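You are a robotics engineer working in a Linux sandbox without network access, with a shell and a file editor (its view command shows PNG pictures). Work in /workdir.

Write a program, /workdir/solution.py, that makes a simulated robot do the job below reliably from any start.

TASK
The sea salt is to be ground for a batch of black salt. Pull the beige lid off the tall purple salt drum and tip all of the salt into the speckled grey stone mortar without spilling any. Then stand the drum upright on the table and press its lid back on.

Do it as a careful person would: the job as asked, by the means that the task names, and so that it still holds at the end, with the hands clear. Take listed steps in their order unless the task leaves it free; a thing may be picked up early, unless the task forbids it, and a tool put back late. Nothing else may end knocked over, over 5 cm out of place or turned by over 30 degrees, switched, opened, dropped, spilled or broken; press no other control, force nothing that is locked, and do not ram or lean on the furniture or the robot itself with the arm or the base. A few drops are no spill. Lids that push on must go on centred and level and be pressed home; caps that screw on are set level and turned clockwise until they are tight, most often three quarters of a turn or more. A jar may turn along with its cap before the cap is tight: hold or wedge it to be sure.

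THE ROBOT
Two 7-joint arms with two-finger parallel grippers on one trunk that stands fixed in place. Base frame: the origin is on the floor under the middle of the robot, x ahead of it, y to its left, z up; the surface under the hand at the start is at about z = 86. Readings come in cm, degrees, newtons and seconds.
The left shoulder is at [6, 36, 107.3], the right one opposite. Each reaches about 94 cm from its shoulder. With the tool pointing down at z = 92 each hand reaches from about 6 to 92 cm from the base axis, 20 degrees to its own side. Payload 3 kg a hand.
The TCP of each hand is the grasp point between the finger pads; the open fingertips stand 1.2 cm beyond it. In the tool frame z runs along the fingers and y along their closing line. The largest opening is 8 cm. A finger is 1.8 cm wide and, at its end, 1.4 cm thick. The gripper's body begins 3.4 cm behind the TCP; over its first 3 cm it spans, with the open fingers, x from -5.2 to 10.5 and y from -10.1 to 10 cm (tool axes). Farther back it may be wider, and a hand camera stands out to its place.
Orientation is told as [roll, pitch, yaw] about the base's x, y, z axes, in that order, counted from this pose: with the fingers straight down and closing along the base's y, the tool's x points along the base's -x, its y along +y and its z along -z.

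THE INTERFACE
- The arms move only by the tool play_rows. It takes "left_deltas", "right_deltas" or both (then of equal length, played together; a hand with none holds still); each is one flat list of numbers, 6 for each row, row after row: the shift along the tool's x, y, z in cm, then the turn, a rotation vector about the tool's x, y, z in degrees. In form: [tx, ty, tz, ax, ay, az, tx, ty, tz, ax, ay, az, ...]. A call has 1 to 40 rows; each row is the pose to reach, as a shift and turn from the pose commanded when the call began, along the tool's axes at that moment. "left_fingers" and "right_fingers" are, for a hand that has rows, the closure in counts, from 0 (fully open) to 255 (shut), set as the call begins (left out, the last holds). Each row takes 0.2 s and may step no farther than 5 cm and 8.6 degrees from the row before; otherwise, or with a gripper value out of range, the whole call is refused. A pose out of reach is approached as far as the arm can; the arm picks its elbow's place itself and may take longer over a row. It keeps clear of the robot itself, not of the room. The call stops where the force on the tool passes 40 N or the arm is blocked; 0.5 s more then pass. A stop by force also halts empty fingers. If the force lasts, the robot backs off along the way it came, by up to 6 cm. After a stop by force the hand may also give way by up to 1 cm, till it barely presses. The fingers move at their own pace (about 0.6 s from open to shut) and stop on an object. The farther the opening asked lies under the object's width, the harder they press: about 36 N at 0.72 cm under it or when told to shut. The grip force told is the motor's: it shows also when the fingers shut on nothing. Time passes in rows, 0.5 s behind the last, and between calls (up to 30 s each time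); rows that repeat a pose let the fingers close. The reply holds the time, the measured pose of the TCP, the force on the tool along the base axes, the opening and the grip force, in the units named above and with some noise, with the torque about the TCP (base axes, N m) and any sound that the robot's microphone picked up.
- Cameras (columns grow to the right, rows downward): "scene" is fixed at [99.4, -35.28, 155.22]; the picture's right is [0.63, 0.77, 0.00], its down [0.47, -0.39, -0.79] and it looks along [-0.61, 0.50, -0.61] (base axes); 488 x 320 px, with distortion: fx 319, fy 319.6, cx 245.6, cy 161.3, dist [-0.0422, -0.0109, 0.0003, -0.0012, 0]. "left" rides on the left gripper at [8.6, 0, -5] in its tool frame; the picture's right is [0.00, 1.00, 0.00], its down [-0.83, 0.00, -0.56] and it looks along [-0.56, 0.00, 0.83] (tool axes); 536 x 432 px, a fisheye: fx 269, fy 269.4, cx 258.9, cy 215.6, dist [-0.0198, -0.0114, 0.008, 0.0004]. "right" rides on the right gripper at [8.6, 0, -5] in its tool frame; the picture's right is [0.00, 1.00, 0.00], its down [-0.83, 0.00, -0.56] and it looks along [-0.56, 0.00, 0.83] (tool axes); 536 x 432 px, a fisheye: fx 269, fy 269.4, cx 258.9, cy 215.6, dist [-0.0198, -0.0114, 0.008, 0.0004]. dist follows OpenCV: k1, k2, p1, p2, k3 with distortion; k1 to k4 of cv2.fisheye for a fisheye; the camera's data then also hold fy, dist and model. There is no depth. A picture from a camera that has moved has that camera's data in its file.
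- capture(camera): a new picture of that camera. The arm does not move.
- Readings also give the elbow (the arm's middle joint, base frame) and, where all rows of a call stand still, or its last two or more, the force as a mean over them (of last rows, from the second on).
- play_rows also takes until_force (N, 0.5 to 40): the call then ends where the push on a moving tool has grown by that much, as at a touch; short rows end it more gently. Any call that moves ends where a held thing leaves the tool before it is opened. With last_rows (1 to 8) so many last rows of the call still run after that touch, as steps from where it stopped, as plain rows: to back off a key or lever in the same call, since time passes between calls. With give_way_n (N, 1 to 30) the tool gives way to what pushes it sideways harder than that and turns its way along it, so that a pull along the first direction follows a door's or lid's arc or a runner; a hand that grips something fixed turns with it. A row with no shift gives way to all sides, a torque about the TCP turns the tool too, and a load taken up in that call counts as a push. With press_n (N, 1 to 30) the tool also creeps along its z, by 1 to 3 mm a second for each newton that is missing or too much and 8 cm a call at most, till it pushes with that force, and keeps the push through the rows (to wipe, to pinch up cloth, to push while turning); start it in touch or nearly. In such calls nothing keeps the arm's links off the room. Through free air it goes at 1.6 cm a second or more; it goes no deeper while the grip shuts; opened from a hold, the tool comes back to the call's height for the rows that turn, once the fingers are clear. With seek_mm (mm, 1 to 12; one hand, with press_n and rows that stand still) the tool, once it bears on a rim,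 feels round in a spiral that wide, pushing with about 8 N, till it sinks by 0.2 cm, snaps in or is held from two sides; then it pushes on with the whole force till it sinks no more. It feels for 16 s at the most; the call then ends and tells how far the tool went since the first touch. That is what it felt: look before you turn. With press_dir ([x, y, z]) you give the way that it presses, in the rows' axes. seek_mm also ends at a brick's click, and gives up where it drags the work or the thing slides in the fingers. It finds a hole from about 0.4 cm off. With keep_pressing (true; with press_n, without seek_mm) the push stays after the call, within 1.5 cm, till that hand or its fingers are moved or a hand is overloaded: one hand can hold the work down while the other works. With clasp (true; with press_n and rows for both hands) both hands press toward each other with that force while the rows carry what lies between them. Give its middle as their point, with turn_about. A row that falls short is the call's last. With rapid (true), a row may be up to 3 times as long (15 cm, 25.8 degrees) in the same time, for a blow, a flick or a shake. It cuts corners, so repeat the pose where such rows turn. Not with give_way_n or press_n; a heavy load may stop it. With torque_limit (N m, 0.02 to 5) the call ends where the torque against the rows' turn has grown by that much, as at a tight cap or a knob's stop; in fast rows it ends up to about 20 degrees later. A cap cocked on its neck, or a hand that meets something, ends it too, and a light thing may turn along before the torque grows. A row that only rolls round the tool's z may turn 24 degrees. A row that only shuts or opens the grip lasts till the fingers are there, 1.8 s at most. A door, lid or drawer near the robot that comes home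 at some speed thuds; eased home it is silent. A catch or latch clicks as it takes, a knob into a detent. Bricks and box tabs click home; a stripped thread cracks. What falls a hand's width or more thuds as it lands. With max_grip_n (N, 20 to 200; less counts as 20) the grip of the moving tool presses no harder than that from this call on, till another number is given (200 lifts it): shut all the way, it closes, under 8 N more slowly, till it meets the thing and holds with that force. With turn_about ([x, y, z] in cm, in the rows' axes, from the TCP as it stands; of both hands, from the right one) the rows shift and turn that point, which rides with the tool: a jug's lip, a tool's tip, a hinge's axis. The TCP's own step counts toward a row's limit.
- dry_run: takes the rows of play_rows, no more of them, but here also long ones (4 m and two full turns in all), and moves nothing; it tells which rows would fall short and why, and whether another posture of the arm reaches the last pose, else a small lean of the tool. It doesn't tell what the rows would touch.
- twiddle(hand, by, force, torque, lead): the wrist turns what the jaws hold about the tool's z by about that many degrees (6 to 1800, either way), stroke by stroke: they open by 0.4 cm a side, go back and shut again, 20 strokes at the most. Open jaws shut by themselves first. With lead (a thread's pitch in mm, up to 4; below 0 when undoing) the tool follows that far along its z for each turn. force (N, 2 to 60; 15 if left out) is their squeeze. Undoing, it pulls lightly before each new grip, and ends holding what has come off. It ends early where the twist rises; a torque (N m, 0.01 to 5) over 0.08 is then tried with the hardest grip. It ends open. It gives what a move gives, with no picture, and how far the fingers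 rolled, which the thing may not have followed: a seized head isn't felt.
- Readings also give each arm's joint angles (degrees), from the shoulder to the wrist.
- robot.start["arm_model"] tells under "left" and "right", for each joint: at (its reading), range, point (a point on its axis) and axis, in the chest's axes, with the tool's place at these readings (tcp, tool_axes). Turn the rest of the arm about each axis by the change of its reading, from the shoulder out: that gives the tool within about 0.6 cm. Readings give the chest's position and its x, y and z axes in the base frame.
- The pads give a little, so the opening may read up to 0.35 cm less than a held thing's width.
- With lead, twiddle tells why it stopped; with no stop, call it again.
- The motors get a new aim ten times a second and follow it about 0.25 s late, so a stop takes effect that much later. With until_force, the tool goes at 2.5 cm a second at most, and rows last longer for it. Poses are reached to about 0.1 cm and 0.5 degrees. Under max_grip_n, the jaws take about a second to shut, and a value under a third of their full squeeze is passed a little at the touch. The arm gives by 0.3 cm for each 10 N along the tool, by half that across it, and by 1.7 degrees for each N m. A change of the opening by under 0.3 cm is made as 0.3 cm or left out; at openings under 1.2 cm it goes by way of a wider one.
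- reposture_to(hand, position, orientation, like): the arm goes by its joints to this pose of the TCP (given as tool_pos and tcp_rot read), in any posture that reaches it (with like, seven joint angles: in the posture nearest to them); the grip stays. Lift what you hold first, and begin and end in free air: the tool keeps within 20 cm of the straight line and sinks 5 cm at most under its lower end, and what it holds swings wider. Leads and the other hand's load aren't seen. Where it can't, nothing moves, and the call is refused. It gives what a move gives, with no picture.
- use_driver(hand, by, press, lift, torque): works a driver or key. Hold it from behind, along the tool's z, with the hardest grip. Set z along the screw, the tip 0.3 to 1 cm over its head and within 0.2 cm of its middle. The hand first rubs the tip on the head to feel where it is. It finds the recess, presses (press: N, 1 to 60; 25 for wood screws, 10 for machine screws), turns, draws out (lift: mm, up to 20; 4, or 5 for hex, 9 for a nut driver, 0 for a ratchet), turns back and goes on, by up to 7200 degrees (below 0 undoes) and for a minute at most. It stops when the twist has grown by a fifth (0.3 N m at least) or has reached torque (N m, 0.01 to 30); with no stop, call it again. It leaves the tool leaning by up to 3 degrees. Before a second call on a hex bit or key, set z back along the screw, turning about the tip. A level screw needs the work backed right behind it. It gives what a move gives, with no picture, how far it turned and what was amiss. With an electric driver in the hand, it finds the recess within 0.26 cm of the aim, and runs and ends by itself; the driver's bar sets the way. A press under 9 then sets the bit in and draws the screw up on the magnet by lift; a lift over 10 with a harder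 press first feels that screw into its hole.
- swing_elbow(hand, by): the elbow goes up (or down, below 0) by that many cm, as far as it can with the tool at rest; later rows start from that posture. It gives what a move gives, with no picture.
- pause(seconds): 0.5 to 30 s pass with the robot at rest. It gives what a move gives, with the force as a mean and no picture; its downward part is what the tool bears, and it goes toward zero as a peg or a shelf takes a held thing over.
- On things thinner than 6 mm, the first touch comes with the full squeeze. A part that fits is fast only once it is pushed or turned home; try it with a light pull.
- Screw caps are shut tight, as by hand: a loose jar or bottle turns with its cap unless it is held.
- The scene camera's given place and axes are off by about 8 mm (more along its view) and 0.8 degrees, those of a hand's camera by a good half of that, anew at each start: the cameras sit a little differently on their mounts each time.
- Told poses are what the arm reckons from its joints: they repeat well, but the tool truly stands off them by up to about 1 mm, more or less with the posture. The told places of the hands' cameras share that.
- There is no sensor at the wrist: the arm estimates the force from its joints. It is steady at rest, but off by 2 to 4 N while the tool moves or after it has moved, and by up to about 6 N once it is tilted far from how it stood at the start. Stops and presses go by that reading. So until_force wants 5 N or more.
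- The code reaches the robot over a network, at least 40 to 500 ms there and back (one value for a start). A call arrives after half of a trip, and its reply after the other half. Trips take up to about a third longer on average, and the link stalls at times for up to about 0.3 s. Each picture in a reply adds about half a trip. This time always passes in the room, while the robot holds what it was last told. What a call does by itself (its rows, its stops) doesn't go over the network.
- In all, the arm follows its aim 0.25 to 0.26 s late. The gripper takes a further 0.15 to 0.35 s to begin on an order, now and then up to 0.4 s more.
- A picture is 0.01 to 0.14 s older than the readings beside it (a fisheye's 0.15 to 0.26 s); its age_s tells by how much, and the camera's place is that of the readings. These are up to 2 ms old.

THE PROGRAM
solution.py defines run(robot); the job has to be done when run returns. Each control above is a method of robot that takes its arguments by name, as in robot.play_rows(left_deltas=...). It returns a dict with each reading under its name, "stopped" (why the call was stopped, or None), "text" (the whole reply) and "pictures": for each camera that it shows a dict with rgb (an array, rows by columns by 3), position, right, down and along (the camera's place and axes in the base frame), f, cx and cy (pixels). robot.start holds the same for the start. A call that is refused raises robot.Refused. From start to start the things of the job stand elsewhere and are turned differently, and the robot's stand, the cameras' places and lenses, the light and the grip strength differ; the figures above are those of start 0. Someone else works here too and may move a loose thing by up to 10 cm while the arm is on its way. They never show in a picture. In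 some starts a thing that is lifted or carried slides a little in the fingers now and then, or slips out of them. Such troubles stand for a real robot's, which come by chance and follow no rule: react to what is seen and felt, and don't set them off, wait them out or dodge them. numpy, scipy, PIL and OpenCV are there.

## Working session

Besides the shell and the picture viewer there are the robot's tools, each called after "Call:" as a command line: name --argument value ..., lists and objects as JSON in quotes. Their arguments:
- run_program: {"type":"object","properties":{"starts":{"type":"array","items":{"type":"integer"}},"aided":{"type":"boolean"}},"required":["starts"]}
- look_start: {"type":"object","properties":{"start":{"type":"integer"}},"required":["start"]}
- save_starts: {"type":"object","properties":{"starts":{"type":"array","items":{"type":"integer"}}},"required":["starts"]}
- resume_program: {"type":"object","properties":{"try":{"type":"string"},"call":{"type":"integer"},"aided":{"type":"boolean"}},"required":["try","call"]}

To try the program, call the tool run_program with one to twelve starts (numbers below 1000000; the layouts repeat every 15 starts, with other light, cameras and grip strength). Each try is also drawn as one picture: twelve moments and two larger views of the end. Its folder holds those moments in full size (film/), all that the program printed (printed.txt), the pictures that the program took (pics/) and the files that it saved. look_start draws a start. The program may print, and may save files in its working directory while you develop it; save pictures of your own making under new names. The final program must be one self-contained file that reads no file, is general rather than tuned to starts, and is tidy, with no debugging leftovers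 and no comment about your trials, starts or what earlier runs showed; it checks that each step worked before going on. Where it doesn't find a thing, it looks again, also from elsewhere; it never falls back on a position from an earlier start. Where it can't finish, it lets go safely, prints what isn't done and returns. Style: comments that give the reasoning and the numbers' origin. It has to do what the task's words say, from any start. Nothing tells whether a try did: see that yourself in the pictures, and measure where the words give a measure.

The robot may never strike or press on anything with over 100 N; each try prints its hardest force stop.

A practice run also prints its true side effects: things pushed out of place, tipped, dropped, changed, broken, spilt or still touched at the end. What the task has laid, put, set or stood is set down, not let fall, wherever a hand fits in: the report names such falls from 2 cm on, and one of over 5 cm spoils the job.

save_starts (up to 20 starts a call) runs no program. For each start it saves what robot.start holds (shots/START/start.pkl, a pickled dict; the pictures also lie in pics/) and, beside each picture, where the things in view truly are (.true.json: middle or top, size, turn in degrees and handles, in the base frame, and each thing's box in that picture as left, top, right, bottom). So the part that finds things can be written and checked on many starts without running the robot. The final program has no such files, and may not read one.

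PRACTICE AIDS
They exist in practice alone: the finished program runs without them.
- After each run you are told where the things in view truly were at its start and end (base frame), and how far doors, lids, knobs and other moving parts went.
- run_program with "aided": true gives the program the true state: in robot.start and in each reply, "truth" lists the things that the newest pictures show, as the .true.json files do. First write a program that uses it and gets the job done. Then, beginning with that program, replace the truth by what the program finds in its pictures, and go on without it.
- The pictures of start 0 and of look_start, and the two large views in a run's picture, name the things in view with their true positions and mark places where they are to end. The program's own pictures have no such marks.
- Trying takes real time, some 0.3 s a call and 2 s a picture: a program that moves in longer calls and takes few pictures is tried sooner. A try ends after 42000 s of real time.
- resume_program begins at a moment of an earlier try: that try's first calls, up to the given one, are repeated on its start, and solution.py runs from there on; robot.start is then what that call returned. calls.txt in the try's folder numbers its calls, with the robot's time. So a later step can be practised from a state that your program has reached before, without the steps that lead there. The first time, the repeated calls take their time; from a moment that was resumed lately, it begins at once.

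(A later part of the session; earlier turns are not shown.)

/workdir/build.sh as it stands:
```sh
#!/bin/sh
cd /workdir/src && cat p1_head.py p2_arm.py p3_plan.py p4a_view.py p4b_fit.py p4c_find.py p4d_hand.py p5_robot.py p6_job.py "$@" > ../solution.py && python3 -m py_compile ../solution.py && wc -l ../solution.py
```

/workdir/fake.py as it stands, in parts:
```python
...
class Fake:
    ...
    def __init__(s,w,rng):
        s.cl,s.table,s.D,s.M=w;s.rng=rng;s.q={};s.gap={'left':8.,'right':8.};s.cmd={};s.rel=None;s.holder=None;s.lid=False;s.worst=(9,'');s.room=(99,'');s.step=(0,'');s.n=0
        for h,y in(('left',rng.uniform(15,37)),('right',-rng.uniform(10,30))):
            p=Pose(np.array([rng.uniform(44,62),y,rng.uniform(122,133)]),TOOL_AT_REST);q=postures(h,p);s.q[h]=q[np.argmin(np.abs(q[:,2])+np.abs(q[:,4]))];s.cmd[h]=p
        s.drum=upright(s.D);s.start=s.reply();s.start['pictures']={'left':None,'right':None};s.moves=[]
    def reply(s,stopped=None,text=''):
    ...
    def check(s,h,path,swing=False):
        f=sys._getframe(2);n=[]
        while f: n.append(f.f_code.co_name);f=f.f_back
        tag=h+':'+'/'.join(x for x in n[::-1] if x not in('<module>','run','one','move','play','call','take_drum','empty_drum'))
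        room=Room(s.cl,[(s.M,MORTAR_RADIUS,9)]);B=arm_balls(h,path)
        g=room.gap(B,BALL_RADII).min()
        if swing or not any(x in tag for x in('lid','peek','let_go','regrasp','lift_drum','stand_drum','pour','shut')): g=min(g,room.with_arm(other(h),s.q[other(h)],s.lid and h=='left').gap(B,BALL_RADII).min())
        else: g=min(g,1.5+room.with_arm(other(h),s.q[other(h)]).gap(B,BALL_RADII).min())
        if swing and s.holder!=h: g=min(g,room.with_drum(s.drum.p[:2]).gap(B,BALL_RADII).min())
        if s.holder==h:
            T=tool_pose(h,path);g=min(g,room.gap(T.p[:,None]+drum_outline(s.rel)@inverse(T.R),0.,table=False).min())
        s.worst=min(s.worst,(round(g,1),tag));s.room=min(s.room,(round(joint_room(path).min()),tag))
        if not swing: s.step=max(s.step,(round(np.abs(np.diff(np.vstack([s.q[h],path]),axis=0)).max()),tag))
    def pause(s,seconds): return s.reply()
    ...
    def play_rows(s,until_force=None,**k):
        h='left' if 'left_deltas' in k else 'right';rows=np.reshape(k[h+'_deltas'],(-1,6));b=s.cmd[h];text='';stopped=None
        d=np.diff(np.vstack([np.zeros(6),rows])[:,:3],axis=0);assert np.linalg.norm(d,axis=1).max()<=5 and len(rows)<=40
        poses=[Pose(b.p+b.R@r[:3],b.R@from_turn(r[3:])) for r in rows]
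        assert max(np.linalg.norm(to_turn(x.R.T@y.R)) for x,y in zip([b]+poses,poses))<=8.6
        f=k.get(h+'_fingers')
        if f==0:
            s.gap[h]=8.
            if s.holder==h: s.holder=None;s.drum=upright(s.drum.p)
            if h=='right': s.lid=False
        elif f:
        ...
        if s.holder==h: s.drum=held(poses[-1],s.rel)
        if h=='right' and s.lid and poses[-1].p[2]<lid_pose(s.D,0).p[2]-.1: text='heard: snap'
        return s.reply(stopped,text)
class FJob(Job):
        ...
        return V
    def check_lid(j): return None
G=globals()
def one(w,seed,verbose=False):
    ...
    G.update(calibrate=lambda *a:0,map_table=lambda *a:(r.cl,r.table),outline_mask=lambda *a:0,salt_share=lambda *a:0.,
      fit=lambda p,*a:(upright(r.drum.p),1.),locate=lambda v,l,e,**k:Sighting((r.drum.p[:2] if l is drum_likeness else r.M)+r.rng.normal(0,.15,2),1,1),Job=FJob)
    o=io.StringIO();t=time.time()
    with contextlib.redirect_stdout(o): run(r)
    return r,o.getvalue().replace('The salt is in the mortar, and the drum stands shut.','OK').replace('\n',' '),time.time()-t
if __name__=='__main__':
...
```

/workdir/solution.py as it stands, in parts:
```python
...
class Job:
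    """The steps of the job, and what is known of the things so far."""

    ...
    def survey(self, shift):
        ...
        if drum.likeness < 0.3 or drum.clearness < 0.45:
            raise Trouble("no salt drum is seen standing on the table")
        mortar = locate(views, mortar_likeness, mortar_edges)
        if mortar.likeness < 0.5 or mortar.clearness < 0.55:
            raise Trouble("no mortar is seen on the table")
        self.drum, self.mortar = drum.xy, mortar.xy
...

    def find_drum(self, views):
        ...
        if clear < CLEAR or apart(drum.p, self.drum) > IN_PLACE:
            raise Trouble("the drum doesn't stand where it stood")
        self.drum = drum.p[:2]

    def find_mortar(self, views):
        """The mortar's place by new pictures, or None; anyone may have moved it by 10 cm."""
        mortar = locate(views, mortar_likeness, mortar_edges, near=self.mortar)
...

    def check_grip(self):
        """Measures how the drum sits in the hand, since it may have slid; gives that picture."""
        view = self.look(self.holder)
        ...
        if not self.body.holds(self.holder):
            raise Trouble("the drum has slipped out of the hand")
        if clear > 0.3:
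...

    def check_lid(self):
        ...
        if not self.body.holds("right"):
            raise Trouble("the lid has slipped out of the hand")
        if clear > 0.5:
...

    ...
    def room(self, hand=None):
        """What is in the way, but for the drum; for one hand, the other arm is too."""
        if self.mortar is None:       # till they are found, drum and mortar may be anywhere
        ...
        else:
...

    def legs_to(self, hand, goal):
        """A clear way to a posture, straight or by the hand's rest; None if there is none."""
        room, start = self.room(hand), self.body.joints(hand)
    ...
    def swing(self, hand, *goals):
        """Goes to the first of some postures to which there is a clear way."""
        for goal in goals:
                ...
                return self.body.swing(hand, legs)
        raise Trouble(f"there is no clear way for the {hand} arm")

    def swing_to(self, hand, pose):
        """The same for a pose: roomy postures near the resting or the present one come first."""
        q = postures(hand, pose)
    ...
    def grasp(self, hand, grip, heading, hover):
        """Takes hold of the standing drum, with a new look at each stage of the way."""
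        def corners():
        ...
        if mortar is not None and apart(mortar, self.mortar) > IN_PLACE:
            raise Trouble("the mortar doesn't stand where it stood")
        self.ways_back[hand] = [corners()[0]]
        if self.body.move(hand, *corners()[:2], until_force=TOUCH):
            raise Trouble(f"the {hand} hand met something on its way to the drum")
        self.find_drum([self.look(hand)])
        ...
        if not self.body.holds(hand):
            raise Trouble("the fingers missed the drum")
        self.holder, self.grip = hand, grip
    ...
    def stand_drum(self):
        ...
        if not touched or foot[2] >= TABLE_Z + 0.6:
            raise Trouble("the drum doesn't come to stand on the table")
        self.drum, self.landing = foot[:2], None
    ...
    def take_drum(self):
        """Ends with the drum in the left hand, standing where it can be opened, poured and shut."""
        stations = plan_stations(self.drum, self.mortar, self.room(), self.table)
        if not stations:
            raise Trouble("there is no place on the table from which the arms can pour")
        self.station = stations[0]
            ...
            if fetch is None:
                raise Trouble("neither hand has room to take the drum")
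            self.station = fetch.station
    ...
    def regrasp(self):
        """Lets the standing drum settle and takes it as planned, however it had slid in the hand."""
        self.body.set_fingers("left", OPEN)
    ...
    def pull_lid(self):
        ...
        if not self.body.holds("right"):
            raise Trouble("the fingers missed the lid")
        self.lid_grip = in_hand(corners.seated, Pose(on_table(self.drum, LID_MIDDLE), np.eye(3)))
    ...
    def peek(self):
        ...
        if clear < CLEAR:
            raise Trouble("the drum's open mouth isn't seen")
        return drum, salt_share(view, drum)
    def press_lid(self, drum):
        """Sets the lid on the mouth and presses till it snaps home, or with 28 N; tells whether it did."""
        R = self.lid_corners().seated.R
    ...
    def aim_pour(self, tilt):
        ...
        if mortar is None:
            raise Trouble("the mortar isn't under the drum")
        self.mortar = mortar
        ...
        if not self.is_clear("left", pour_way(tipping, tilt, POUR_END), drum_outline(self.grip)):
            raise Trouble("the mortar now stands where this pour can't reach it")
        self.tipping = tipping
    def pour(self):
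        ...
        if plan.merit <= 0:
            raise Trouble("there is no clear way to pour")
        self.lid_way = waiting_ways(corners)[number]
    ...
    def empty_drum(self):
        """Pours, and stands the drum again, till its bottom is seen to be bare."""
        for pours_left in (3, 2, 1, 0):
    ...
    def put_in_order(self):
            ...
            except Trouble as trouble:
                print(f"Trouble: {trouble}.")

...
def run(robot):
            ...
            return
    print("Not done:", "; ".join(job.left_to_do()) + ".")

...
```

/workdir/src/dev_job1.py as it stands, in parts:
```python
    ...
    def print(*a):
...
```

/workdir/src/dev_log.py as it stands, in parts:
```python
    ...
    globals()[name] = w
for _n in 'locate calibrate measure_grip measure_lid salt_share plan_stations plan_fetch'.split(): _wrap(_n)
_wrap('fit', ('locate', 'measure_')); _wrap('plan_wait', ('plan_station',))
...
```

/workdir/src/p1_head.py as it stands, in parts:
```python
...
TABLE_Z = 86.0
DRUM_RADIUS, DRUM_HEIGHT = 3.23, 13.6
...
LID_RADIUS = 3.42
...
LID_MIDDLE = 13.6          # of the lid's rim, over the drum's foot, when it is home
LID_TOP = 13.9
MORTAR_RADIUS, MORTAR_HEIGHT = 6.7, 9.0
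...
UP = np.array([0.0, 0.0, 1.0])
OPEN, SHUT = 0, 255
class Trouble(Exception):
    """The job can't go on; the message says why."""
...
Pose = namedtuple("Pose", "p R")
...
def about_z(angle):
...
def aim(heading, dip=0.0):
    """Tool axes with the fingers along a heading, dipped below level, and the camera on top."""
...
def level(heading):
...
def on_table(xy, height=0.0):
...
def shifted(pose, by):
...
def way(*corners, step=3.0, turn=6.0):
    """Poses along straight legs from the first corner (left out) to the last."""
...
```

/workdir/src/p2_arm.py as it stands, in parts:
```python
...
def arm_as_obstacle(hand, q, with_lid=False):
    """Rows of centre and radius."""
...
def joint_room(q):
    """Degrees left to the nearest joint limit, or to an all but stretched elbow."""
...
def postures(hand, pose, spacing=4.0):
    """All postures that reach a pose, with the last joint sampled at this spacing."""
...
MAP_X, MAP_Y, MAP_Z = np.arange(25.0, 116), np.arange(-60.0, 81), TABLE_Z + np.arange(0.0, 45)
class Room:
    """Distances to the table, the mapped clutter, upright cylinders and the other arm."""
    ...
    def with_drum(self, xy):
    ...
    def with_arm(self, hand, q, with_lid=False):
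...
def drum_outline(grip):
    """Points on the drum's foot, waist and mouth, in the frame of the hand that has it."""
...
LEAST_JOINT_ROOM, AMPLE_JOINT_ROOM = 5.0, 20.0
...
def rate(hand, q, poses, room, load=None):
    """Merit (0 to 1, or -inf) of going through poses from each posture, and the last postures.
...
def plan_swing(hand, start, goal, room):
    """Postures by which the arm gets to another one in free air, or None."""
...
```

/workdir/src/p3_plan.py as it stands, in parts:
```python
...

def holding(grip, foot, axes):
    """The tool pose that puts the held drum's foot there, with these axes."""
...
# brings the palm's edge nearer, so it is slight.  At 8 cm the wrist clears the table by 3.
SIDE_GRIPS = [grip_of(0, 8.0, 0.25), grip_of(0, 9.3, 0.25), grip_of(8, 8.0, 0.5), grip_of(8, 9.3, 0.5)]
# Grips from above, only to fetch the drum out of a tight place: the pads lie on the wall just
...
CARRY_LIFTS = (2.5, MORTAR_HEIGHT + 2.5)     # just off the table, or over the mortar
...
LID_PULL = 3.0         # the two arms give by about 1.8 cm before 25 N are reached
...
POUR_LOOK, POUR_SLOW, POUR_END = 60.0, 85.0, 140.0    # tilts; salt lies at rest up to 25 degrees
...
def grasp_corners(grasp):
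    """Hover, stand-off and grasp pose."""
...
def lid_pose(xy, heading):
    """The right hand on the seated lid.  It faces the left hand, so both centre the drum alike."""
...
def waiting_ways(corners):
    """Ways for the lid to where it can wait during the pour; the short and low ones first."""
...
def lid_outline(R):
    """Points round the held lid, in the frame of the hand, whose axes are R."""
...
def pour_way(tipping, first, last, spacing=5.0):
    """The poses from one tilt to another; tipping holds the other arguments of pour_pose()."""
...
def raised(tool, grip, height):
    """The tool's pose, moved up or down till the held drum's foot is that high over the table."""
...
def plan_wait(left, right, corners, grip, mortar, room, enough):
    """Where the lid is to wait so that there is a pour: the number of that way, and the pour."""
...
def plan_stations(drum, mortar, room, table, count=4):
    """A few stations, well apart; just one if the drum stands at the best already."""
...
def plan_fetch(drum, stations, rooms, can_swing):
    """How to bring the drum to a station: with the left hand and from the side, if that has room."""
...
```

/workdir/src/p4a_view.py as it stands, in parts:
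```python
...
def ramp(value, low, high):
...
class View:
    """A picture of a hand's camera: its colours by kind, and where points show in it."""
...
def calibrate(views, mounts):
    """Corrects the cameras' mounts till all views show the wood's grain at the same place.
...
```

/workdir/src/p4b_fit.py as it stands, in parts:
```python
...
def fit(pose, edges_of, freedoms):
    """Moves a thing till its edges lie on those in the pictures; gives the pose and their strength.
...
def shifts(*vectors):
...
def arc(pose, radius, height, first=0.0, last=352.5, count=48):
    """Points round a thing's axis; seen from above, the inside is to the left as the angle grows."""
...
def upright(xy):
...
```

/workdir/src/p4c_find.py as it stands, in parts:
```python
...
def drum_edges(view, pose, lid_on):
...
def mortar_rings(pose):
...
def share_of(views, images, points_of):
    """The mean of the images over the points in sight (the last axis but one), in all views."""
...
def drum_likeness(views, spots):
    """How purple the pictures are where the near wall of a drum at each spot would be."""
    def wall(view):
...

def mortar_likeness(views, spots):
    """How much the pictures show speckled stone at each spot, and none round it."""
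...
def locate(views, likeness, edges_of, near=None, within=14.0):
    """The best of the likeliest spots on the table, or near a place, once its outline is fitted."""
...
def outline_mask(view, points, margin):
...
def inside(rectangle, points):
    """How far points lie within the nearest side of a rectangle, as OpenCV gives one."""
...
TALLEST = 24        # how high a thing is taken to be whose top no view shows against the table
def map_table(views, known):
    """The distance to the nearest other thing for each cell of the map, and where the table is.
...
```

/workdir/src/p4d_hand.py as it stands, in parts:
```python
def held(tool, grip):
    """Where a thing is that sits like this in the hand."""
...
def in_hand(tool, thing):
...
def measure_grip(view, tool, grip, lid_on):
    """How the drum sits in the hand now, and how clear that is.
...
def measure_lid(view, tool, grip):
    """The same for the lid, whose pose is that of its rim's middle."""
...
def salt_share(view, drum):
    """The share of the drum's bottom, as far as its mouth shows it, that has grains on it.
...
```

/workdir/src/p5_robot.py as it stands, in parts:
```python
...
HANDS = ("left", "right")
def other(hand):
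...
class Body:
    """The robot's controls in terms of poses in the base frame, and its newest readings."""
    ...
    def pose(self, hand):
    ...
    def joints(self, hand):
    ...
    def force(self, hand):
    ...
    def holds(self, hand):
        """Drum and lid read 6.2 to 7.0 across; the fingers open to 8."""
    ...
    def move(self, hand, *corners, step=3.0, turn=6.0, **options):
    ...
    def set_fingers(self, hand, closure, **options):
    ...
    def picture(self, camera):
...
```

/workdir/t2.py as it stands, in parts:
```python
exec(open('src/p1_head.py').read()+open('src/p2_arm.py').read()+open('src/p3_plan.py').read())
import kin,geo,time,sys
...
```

View /workdir/v.png

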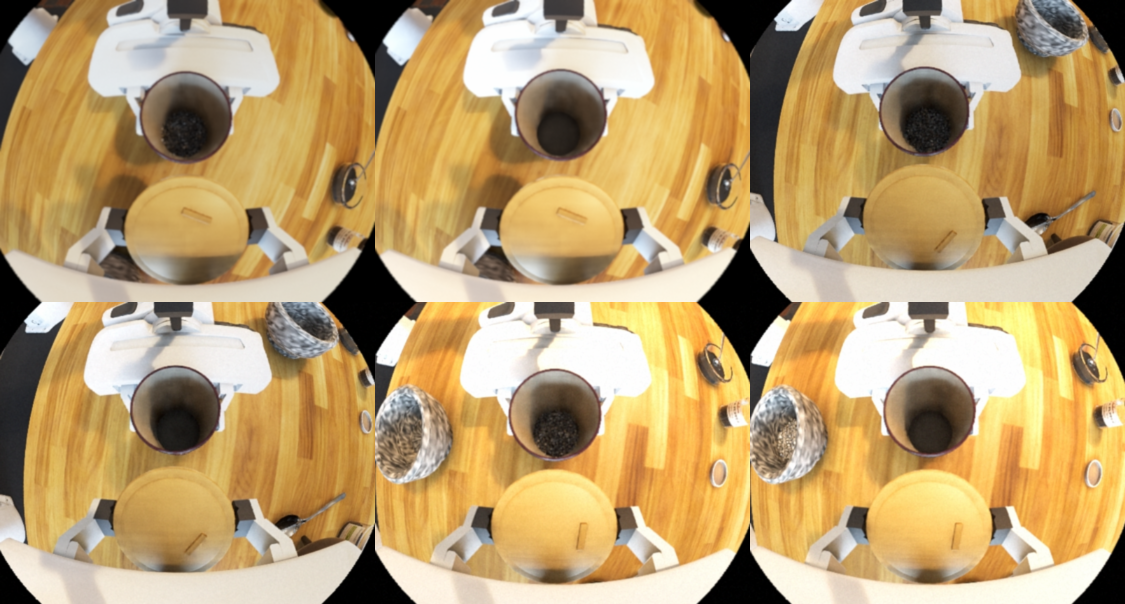

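```bash
cd /workdir && cp src/p6_job.py p6_old.py && cat > src/p6_job.py <<'E'
# ---------------------------------------------------------------------------- the job

# Places, headings and dips from which the hands' cameras see the table from four sides.
# Each hand rests at its first, out of the other's way and with the table in view.
LOOKOUTS = {"left": (((64, 24, 124), -65, 55), ((83, 27, 119), -60, 42)),
            "right": (((48, -26, 126), 55, 30), ((62, -10, 126), 90, 55))}
# Each new round of the job looks from somewhat else.
LOOKOUT_SHIFTS = ((0, 0, 0), (4, 6, 2), (-4, -5, -2), (3, -6, 3), (-3, 5, 0))
# Where to try setting a thing down: at its place, then ever farther round it.
SPARE_PLACES = [np.zeros(3)] + [distance * level(angle) for distance in (8, 14, 20) for angle in range(0, 360, 45)]

CLEAR = 0.33       # outlines that are there have a clearness of 0.5 or more, others about 0.2
IN_PLACE = 1.2     # three times the error of a place seen from the lookouts
TOUCH = 10.0       # well over the 2 to 6 N by which the force is told wrongly
SOFT_TOUCH = 6.0
MOST_POURS = 3


def apart(a, b):
    return np.linalg.norm(a[:2] - b[:2])


class Job:
    """The steps of the job, and what is known of the things so far."""

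    def __init__(self, robot):
        self.body = Body(robot)
        self.mounts = {hand: np.zeros(6) for hand in HANDS}
        self.table_views, self.first_views = [], [self.view(hand, robot.start["pictures"][hand]) for hand in HANDS]
        self.clutter = np.zeros((len(MAP_X), len(MAP_Y), 1)) + MAP_Z - TABLE_Z - TALLEST
        self.table = self.drum = self.mortar = self.station = None
        self.rests = {}                         # the postures at the first lookouts
        self.ways_out = {hand: [] for hand in HANDS}        # by which each hand gets clear once it has let go
        self.holder = self.grip = None          # the hand that has the drum, and how it sits there
        self.landing = self.tipping = None      # while it is in the air: where it is to stand, and its pour
        self.lid_grip = self.lid_heading = None         # while the right hand has the lid
        self.lid_way = []                       # by which that has left the drum
        self.lid_on, self.shut, self.emptied, self.pours = True, True, False, 0

    # ------------------------------------------------------------------------ seeing

    def view(self, hand, picture):
        balls = np.vstack([arm_as_obstacle(arm, self.body.joints(arm)) for arm in HANDS])
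        return View(hand, picture, balls, self.mounts[hand])

    def look(self, hand):
        return self.view(hand, self.body.picture(hand))

    def survey(self, shift):
        """Finds the drum and the mortar, and maps what else stands on the table; gives the views."""
        self.drum = self.mortar = self.station = None
        views, self.first_views = self.first_views, []
        for hand, number in (("right", 0), ("left", 1), ("left", 0), ("right", 1)):
            place, heading, dip = LOOKOUTS[hand][number]
            self.swing_to(hand, Pose(np.add(place, shift), aim(heading, dip)))
            views.append(self.look(hand))
            if number == 0:
                self.rests[hand] = self.body.joints(hand)
        self.swing("right", self.rests["right"])
        self.table_views += views
        calibrate(self.table_views, self.mounts)
        drum = locate(views, drum_likeness, partial(drum_edges, lid_on=self.lid_on))
        if drum.likeness < 0.3 or drum.clearness < CLEAR:
            raise Trouble("no salt drum is seen standing on the table")
        mortar = locate(views, mortar_likeness, mortar_edges)
        if mortar.likeness < 0.5 or mortar.clearness < 0.55:
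            raise Trouble("no mortar is seen on the table")
        self.drum, self.mortar = drum.xy, mortar.xy
        self.lid_on = self.shut or has_lid(views, self.drum)
        drum_rings = np.vstack([arc(upright(self.drum), LID_RADIUS, height) for height in (0.0, LID_TOP)])
        self.clutter, self.table = map_table(views, [drum_rings, mortar_rings(upright(self.mortar))])
        return views

    def find_drum(self, views):
        """Corrects the standing drum's place by new pictures."""
        drum, clear = fit(upright(self.drum), lambda pose: [edge for view in views for edge in drum_edges(view, pose, self.lid_on)],
                          shifts((1, 0, 0), (0, 1, 0)))
        if clear < CLEAR or apart(drum.p, self.drum) > IN_PLACE:
            raise Trouble("the drum doesn't stand where it stood")
        self.drum = drum.p[:2]

    def find_mortar(self, views):
        """The mortar's place by new pictures, or None; anyone may have moved it by 10 cm."""
        mortar = locate(views, mortar_likeness, mortar_edges, near=self.mortar)
        return mortar.xy if mortar.likeness > 0.4 and mortar.clearness > CLEAR else None

    def check_grip(self):
        """Measures how the drum sits in the hand, since it may have slid; gives that picture."""
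        view = self.look(self.holder)
        if not self.body.holds(self.holder):
            raise Trouble("the drum has slipped out of the hand")
        grip, clear = measure_grip(view, self.body.pose(self.holder), self.grip, self.lid_on)
        if clear > CLEAR:
            self.grip = grip
        return view

    # ------------------------------------------------------------------------ getting about

    def room(self, hand=None):
        """What is in the way, but for the drum; for one hand, the other arm is too."""
        if self.mortar is None:       # till they are found, drum and mortar may be anywhere
            room = Room(np.minimum(self.clutter, MAP_Z - TABLE_Z - LID_TOP))
        else:
            room = Room(self.clutter, [(self.mortar, MORTAR_RADIUS, MORTAR_HEIGHT)])
        if hand is None:
            return room
        return room.with_arm(other(hand), self.body.joints(other(hand)), with_lid=hand == "left" and self.lid_grip is not None)

    def legs_to(self, hand, goal):
        """A clear way to a posture, straight or by the hand's rest; None if there is none."""
        room, start = self.room(hand), self.body.joints(hand)
        room = room if self.drum is None else room.with_drum(self.drum)
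        legs = plan_swing(hand, start, goal, room)
        if legs is None and hand in self.rests:
            halves = plan_swing(hand, start, self.rests[hand], room), plan_swing(hand, self.rests[hand], goal, room)
            legs = None if None in halves else halves[0] + halves[1]
        return legs

    def swing(self, hand, *goals):
        """Goes to the first of some postures to which there is a clear way."""
        for goal in goals:
            legs = self.legs_to(hand, goal)
            if legs is not None:
                return self.body.swing(hand, legs)
        raise Trouble(f"there is no clear way for the {hand} arm")

    def swing_to(self, hand, pose):
        """The same for a pose: roomy postures near the resting or the present one come first."""
        q = postures(hand, pose)
        near = self.rests.get(hand, self.body.joints(hand))
        cost = np.linalg.norm(q - near, axis=1) + 10 * np.maximum(AMPLE_JOINT_ROOM - joint_room(q), 0)
        self.swing(hand, *q[np.argsort(cost)[:30:3]])

    def is_clear(self, hand, corners, load):
        """Whether a hand has room to take what it holds by these corners."""
        room = self.room(hand) if hand == self.holder else self.room(hand).with_drum(self.drum)
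        return rate(hand, self.body.joints(hand)[None], way(self.body.commanded[hand], *corners), room, load)[0][0] > 0

    def feel_along(self, hand, *corners):
        """A move through air that was free when last seen."""
        if self.body.move(hand, *corners, until_force=TOUCH):
            raise Trouble(f"the {hand} hand met something on its way")

    def carries(self, hand):
        return self.holder == hand and self.landing is not None or hand == "right" and self.lid_grip is not None

    def let_go(self, hand):
        """Opens the hand, unless that would drop something, and takes it up and away."""
        if self.ways_out[hand] and not self.carries(hand):
            self.body.set_fingers(hand, OPEN)
            self.holder = None if self.holder == hand else self.holder
            corners, self.ways_out[hand] = self.ways_out[hand], []
            self.body.move(hand, *corners)

    # ------------------------------------------------------------------------ the drum

    def grasp(self, hand, grip, heading, hover):
        """Takes hold of the standing drum, with a new look at each stage of the way."""
        def corners():
            return grasp_corners(holding(grip, on_table(self.drum), about_z(heading)))

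        self.swing(hand, hover)
        views = [self.look(arm) for arm in HANDS]
        self.find_drum(views)
        mortar = self.find_mortar(views)        # the arm may hide it; then the way down is felt
        if mortar is not None and apart(mortar, self.mortar) > IN_PLACE:
            raise Trouble("the mortar doesn't stand where it stood")
        self.ways_out[hand] = [corners()[0]]
        self.feel_along(hand, *corners()[:2])
        self.find_drum([self.look(hand)])
        self.ways_out[hand] = corners()[1::-1]
        self.body.move(hand, *corners()[1:], step=1.0)
        self.close_on_drum(hand, grip)

    def close_on_drum(self, hand, grip):
        self.body.set_fingers(hand, SHUT)
        if not self.body.holds(hand):
            raise Trouble("the fingers missed the drum")
        self.holder, self.grip = hand, grip

    def lift_drum(self, heading, height):
        self.landing = (self.drum, heading, height)
        self.body.move(self.holder, raised(self.body.commanded[self.holder], self.grip, height), step=1.0)
        self.check_grip()

    def lower_drum(self, xy, heading, height):
        """Lowers the drum till the table bears it; tells whether it does, or else goes up again."""
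        def over(height):
            return holding(self.grip, on_table(xy, height), about_z(heading))

        hand = self.holder
        self.body.move(hand, over(height), step=2.0)
        self.check_grip()
        self.body.move(hand, over(height), over(min(height, 3.5)), until_force=TOUCH)
        for _ in range(3):        # the drum may slide on the way, and the force told may jump
            touched = self.body.move(hand, over(-1.0), step=0.3, until_force=SOFT_TOUCH)
            self.check_grip()
            foot = held(self.body.pose(hand), self.grip).p
            if touched and foot[2] < TABLE_Z + 0.6:
                self.drum, self.landing = foot[:2], None
                self.ways_out[hand] = grasp_corners(self.body.commanded[hand])[1::-1]
                return True
        self.body.move(hand, over(height))
        return False

    def stand_drum(self):
        """Rights the drum and stands it at its place, or near by if something has been put there."""
        if self.landing is None:
            return
        hand, (xy, heading, height) = self.holder, self.landing
        if self.tipping is not None:
            tilt = np.degrees(np.arccos(np.clip(held(self.body.commanded[hand], self.tipping[0]).R[2, 2], -1, 1)))
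            self.body.move(hand, *pour_way(self.tipping, tilt, 0.0), step=2.0)
            self.tipping = None
        for offset in SPARE_PLACES:
            spot = on_table(xy) + offset
            corners = [holding(self.grip, spot + lift * UP, about_z(heading)) for lift in (height, 0.0)]
            is_free = not offset.any() or inside(self.table, spot) > 6 and self.is_clear(hand, corners, drum_outline(self.grip))
            if is_free and self.lower_drum(spot, heading, height):
                return None if self.lid_on else self.regrasp()
        raise Trouble("the drum doesn't come to stand on the table")

    def regrasp(self):
        """Lets the standing drum settle and takes it as planned, however it had slid in the hand."""
        self.body.set_fingers("left", OPEN)
        corners = grasp_corners(holding(self.station.grip, on_table(self.drum), about_z(self.station.heading)))
        self.ways_out["left"] = corners[1::-1]
        self.body.move("left", corners[2], step=0.5)
        self.close_on_drum("left", self.station.grip)

    def take_drum(self):
        """Ends with the drum in the left hand, standing where it can be opened, poured and shut."""
        stations = plan_stations(self.drum, self.mortar, self.room(), self.table)
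        if not stations:
            raise Trouble("there is no place on the table from which the arms can pour")
        self.station = stations[0]
        if not np.allclose(self.station.xy, self.drum):
            fetch = plan_fetch(self.drum, stations, {hand: self.room(hand) for hand in HANDS},
                               lambda hand, q: self.legs_to(hand, q) is not None)
            if fetch is None:
                raise Trouble("neither hand has room to take the drum")
            self.station = fetch.station
            self.grasp(fetch.hand, fetch.grip, fetch.heading, fetch.hover)
            self.lift_drum(fetch.heading, fetch.lift)
            self.feel_along(fetch.hand, *(holding(self.grip, on_table(xy, fetch.lift), about_z(heading)) for xy, heading
                                          in ((self.drum, fetch.heading), (self.station.xy, fetch.last_heading))))
            self.landing = (self.station.xy, fetch.last_heading, fetch.lift)
            self.stand_drum()
            self.let_go(fetch.hand)
            if apart(self.drum, self.station.xy) > 2.0:
                raise Trouble("the place for the drum wasn't free")
            if fetch.hand == "right":
                self.swing("right", self.rests["right"])
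        self.grasp("left", self.station.grip, self.station.heading, self.station.left)

    # ------------------------------------------------------------------------ the lid

    def lid_corners(self):
        return lid_corners(lid_pose(self.drum, self.lid_heading))

    def close_on_lid(self, lid):
        self.body.set_fingers("right", SHUT)
        if not self.body.holds("right"):
            raise Trouble("the fingers missed the lid")
        self.lid_grip, self.lid_way = in_hand(self.body.commanded["right"], Pose(lid, np.eye(3))), []

    def pull_lid(self):
        self.lid_heading = self.station.heading
        corners = self.lid_corners()
        self.swing("right", self.station.right)
        self.ways_out["right"] = [corners.away, corners.high]
        self.body.move("right", corners.high, corners.away, corners.off)
        self.ways_out["right"] = [corners.off, corners.away, corners.high]
        self.body.move("right", corners.seated, step=1.0)
        self.close_on_lid(on_table(self.drum, LID_MIDDLE))
        self.lid_on = self.shut = False
        self.body.move("right", corners.off, step=0.3)
        # Had the drum come up with its lid, the other hand would hold this move back.
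        if self.body.move("right", corners.peek, step=0.5, until_force=TOUCH):
            self.lid_grip = None
            self.body.move("right", corners.off, corners.seated, step=0.3)
            raise Trouble("the lid doesn't come off")

    def peek(self):
        """Looks past the held lid into the drum, to see if salt is left; gives the drum's pose in that picture."""
        self.body.move("right", *self.lid_way[::-1], self.lid_corners().peek)
        self.lid_way = []
        view = self.look("right")
        if not self.body.holds("right"):
            raise Trouble("the lid has slipped out of the hand")
        drum, clear = fit(upright(self.drum), partial(top_edges, view, lid_on=False), shifts(*np.diag([1.5, 1.5, 0.5])))
        if clear < CLEAR:
            raise Trouble("the drum's open mouth isn't seen")
        self.emptied = self.pours > 0 and salt_share(view, drum) < 0.01
        return drum

    def press_lid(self, drum):
        """Sets the lid on the mouth and presses till it snaps home, or with 28 N; tells whether it did."""
        R = self.lid_corners().seated.R

        def seat(height):       # drum and lid are seen by one camera, so its errors cancel
            return Pose(drum.p + (LID_MIDDLE + height) * UP - R @ self.lid_grip.p, R)

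        self.body.move("right", seat(LID_PULL), seat(1.8), step=1.5)
        grip, clear = measure_lid(self.look("right"), self.body.pose("right"), self.lid_grip)
        if clear > CLEAR:         # it may have slid
            self.lid_grip = grip
        self.body.move("right", seat(1.0), step=0.5)
        self.body.heard, unloaded = "", self.body.force("right")[2]
        for height in np.arange(0.6, -2.0, -0.15):        # each step adds 6 N at most
            self.body.move("right", seat(height), step=0.3)
            if "snap" in self.body.heard or self.body.force("right")[2] - unloaded > 28.0:
                break
        self.body.move("right", seat(0.0), step=0.3)
        return "snap" in self.body.heard

    def shut_drum(self):
        if self.lid_grip is None or self.landing is not None:
            return
        corners = self.lid_corners()
        for tries_left in (2, 1, 0):
            self.shut = self.press_lid(self.peek())
            if self.shut or not tries_left:
                break
            self.body.move("right", shifted(self.body.commanded["right"], LID_PULL * UP), step=0.3)
        self.lid_on, self.lid_grip = True, None
        self.ways_out["right"] = [corners.off, corners.away, corners.high]
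        if not self.shut:
            raise Trouble("the lid doesn't snap home")

    def lay_lid_down(self):
        """Where the lid can't go back on the drum, it goes on a bare spot of the table."""
        if self.lid_grip is None:
            return
        for offset in SPARE_PLACES:
            over = shifted(self.body.commanded["right"], offset)
            low = Pose(on_table(over.p, 2.5), over.R)
            if inside(self.table, low.p) > 6 and self.is_clear("right", [over, low], lid_outline(over.R)):
                self.feel_along("right", over, low)
                self.body.move("right", shifted(low, -2.0 * UP), step=0.3, until_force=SOFT_TOUCH)
                self.lid_grip, self.ways_out["right"] = None, [over]
                return
        raise Trouble("there is no room to lay the lid down")

    def pick_up_lid(self, views):
        raise Trouble("the lid isn't on the drum")

    # ------------------------------------------------------------------------ the salt

    def aim_pour(self, tilt):
        """Looks at the grip and the mortar once more, and aims the rest of the pour by them.

        Tells whether the drum still sits deep enough in the hand to be tipped farther.
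        """
        view = self.check_grip()
        tool = self.body.pose("left")
        view.depth[outline_mask(view, tool.p + drum_outline(self.grip) @ tool.R.T, 8)] = 0
        mortar = self.find_mortar([view])
        if mortar is None:
            raise Trouble("the mortar isn't under the drum")
        self.mortar = mortar
        tipping = (self.grip, mortar, *self.tipping[2:])
        if not self.is_clear("left", pour_way(tipping, tilt, POUR_END), drum_outline(self.grip)):
            raise Trouble("the mortar now stands where this pour can't reach it")
        self.tipping = tipping
        return depth_of(self.grip) < PADS_END - 0.15

    def pour(self):
        corners = self.lid_corners()
        number, plan = plan_wait(self.body.joints("left"), self.body.joints("right"), corners,
                                 self.grip, self.mortar, self.room(), enough=0.6)
        if plan.merit <= 0:
            raise Trouble("there is no clear way to pour")
        self.lid_way = waiting_ways(corners)[number]
        self.body.move("right", *self.lid_way)
        self.lift_drum(self.station.heading, CARRY_LIFTS[1])
        self.tipping = (self.grip, self.mortar, plan.heading, plan.skew)
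        self.body.move("left", *pour_way(self.tipping, 0.0, POUR_LOOK), step=2.0)
        if not self.aim_pour(POUR_LOOK):
            return
        self.body.move("left", *pour_way(self.tipping, POUR_LOOK, POUR_SLOW, spacing=2.0), step=1.5)
        if not self.aim_pour(POUR_SLOW):
            return
        # At 5 degrees a second the salt creeps to the lip and doesn't shoot or bounce out.
        self.body.move("left", *pour_way(self.tipping, POUR_SLOW, POUR_END, spacing=1.0), step=1.0)
        self.body.pause(1.5)
        self.pours += 1

    def may_pour(self):
        return not self.emptied and self.pours < MOST_POURS

    def empty_drum(self):
        """Pours, and stands the drum again, till its bottom is seen to be bare."""
        for _ in range(2 * MOST_POURS):
            self.peek()
            if not self.may_pour():
                return
            self.pour()
            self.stand_drum()
        raise Trouble("the drum slides too much to be poured")

    # ------------------------------------------------------------------------ rounds

    def do_round(self, shift):
        """Does what is left of the job, from a new look at the table."""
        views = self.survey(shift)
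        if not self.lid_on:
            self.pick_up_lid(views)
            self.shut_drum()
            self.let_go("right")
            self.swing("right", self.rests["right"])
        if self.may_pour() or not self.shut:
            self.take_drum()
            self.pull_lid()
            self.empty_drum()
            self.shut_drum()
            self.let_go("right")
            self.let_go("left")
        self.find_drum([self.look(hand) for hand in HANDS])

    def note_losses(self):
        """Forgets what has slipped out of a hand; the next round looks for it."""
        hand = self.holder
        if hand is not None and not self.body.holds(hand):
            now = self.body.commanded[hand]
            self.ways_out[hand] = [now] if self.tipping else grasp_corners(now)[1::-1]
            self.holder = self.landing = self.tipping = None
        if self.lid_grip is not None and not self.body.holds("right"):
            self.lid_grip, self.ways_out["right"] = None, [shifted(self.body.commanded["right"], 5.0 * UP)]

    def put_in_order(self):
        """After a trouble: stands the drum, puts the lid on or down, and takes the hands away."""
        def shut_if_held():       # else the left arm may be anywhere
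            if self.holder is not None:
                self.shut_drum()

        for step in (self.stand_drum, self.stand_drum, shut_if_held, self.lay_lid_down,
                     partial(self.let_go, "right"), partial(self.let_go, "left")):
            try:
                self.note_losses()
                step()
            except Trouble as trouble:
                print(f"Trouble: {trouble}.")


def run(robot):
    job, stands = Job(robot), False
    for shift in LOOKOUT_SHIFTS:
        try:
            job.do_round(shift)
            stands = True
            break
        except Trouble as trouble:
            print(f"Trouble: {trouble}.")
        job.put_in_order()
        if any(job.carries(hand) for hand in HANDS):
            break
    undone = [step for step, done in (("all the salt tipped into the mortar", job.emptied), ("the lid pressed home", job.shut),
                                      ("the drum seen to stand upright", stands)) if not done]
    print("Not done: " + "; ".join(undone) + "." if undone else "The salt is in the mortar, and the drum stands shut.")
E
python3 - <<'E'
s=open('src/p3_plan.py').read()
s=s.replace('''def holding(grip, foot, axes):''','''def depth_of(grip):
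    """How far beyond the TCP the drum's axis crosses the middle of the fingers."""
    return grip.p[2] - grip.p[0] * grip.R[2, 2] / grip.R[0, 2]


def holding(grip, foot, axes):''')
s=s.replace('''SIDE_GRIPS = [''','''PADS_END = 1.15
SIDE_GRIPS = [''')
open('src/p3_plan.py','w').write(s)
s=open('src/p4c_find.py').read()
s=s.replace('''def mortar_likeness(views, spots):''','''def has_lid(views, xy):
    """Whether the drum's top is as bright as the table; its inside is half as bright."""
    top = on_table(xy, DRUM_HEIGHT) + np.vstack([radius * level(np.arange(0, 360, 30)) for radius in (0.8, 1.6, 2.3)])
    return share_of(views, [ramp(view.grey / np.median(view.grey[view.wood > 0.5]), 0.7, 1.0) for view in views], lambda view: top) > 0.5


def mortar_likeness(views, spots):''')
open('src/p4c_find.py','w').write(s)
s=open('fake.py').read()
s=s.replace("    def check_lid(j): return None\n","").replace("fit=lambda p,*a:(upright(r.drum.p),1.),","fit=lambda p,*a:(upright(r.drum.p),1.),measure_lid=lambda v,t,g:(g,1.),has_lid=lambda *a:True,").replace("'take_drum','empty_drum'))","'take_drum','empty_drum','do_round'))").replace("s.drum=upright(s.D);s.start","s.drum=upright(s.D);s.start")
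s=s.replace("poses[-1].p[2]<lid_pose(s.D,0).p[2]-.1: text","poses[-1].p[2]<lid_pose(s.D,0).p[2]-.1: text")
open('fake.py','w').write(s)
E
export OMP_NUM_THREADS=1; (python3 fake.py 0 0 maps2.pkl > o0.txt 2>&1 & python3 fake.py 1 0 maps2.pkl > o1.txt 2>&1; wait); cat o0.txt o1.txt | sort -n | cut -c1-220
```

```text
30 [61. 12.] [57. 28.] 3s OK  27 | 0.7 left:grasp | 20 left:pour | 11 left:let_go
31 [69. 22.] [60. -1.] 2s OK  20 | 1.5 left:pour | 18 right:let_go | 14 right:pour
32 [60. -4.] [72. 19.] 2s OK  22 | 1.6 left:pour | 21 right:pull_lid/swing/swing | 7 left:let_go
33 [72.  0.] [44.  6.] 2s OK  19 | 1.4 left:pour | 18 left:pour | 7 left:stand_drum
34 [95. 10.] [81. 35.] 2s OK  28 | 0.4 left:feel_along | 18 right:survey/swing/swing | 15 left:feel_along
35 [86.  4.] [60. 25.] 3s OK  19 | 1.4 left:pour | 14 left:grasp | 9 left:let_go
36 [69. -4.] [69. 19.] 2s OK  26 | 1.5 left:pour | 14 left:grasp | 12 left:feel_along
37 [86.  9.] [69. 10.] 4s OK  27 | 1.6 left:pour | 17 left:grasp/feel_along | 10 left:feel_along
38 [73.  7.] [56. 23.] 2s OK  20 | 1.4 left:pour | 18 left:stand_drum | 7 left:stand_drum
39 [67. 11.] [78. 39.] 1s OK  17 | 1.5 left:pour | 15 left:pour | 5 left:stand_drum
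40 [ 63. -10.] [72. 18.] 2s OK  25 | 1.6 left:pour | 14 left:grasp | 9 left:feel_along
41 [87. 17.] [59. 24.] 3s OK  25 | 1.5 left:pour | 14 left:grasp | 8 left:let_go
42 [84.  2.] [52. 13.] 1s OK  21 | 1.6 left:pour | 18 right:let_go | 8 right:pull_lid
43 [88. 16.] [61. 21.] 3s OK  18 | 1.6 left:pour | 14 left:grasp | 6 left:let_go
```

```bash
cd /workdir && sed -i "s/salt_share plan_stations plan_fetch'/salt_share plan_stations plan_fetch has_lid'/" src/dev_log.py && ./build.sh dev_log.py
```

```text
1602 ../solution.py
```

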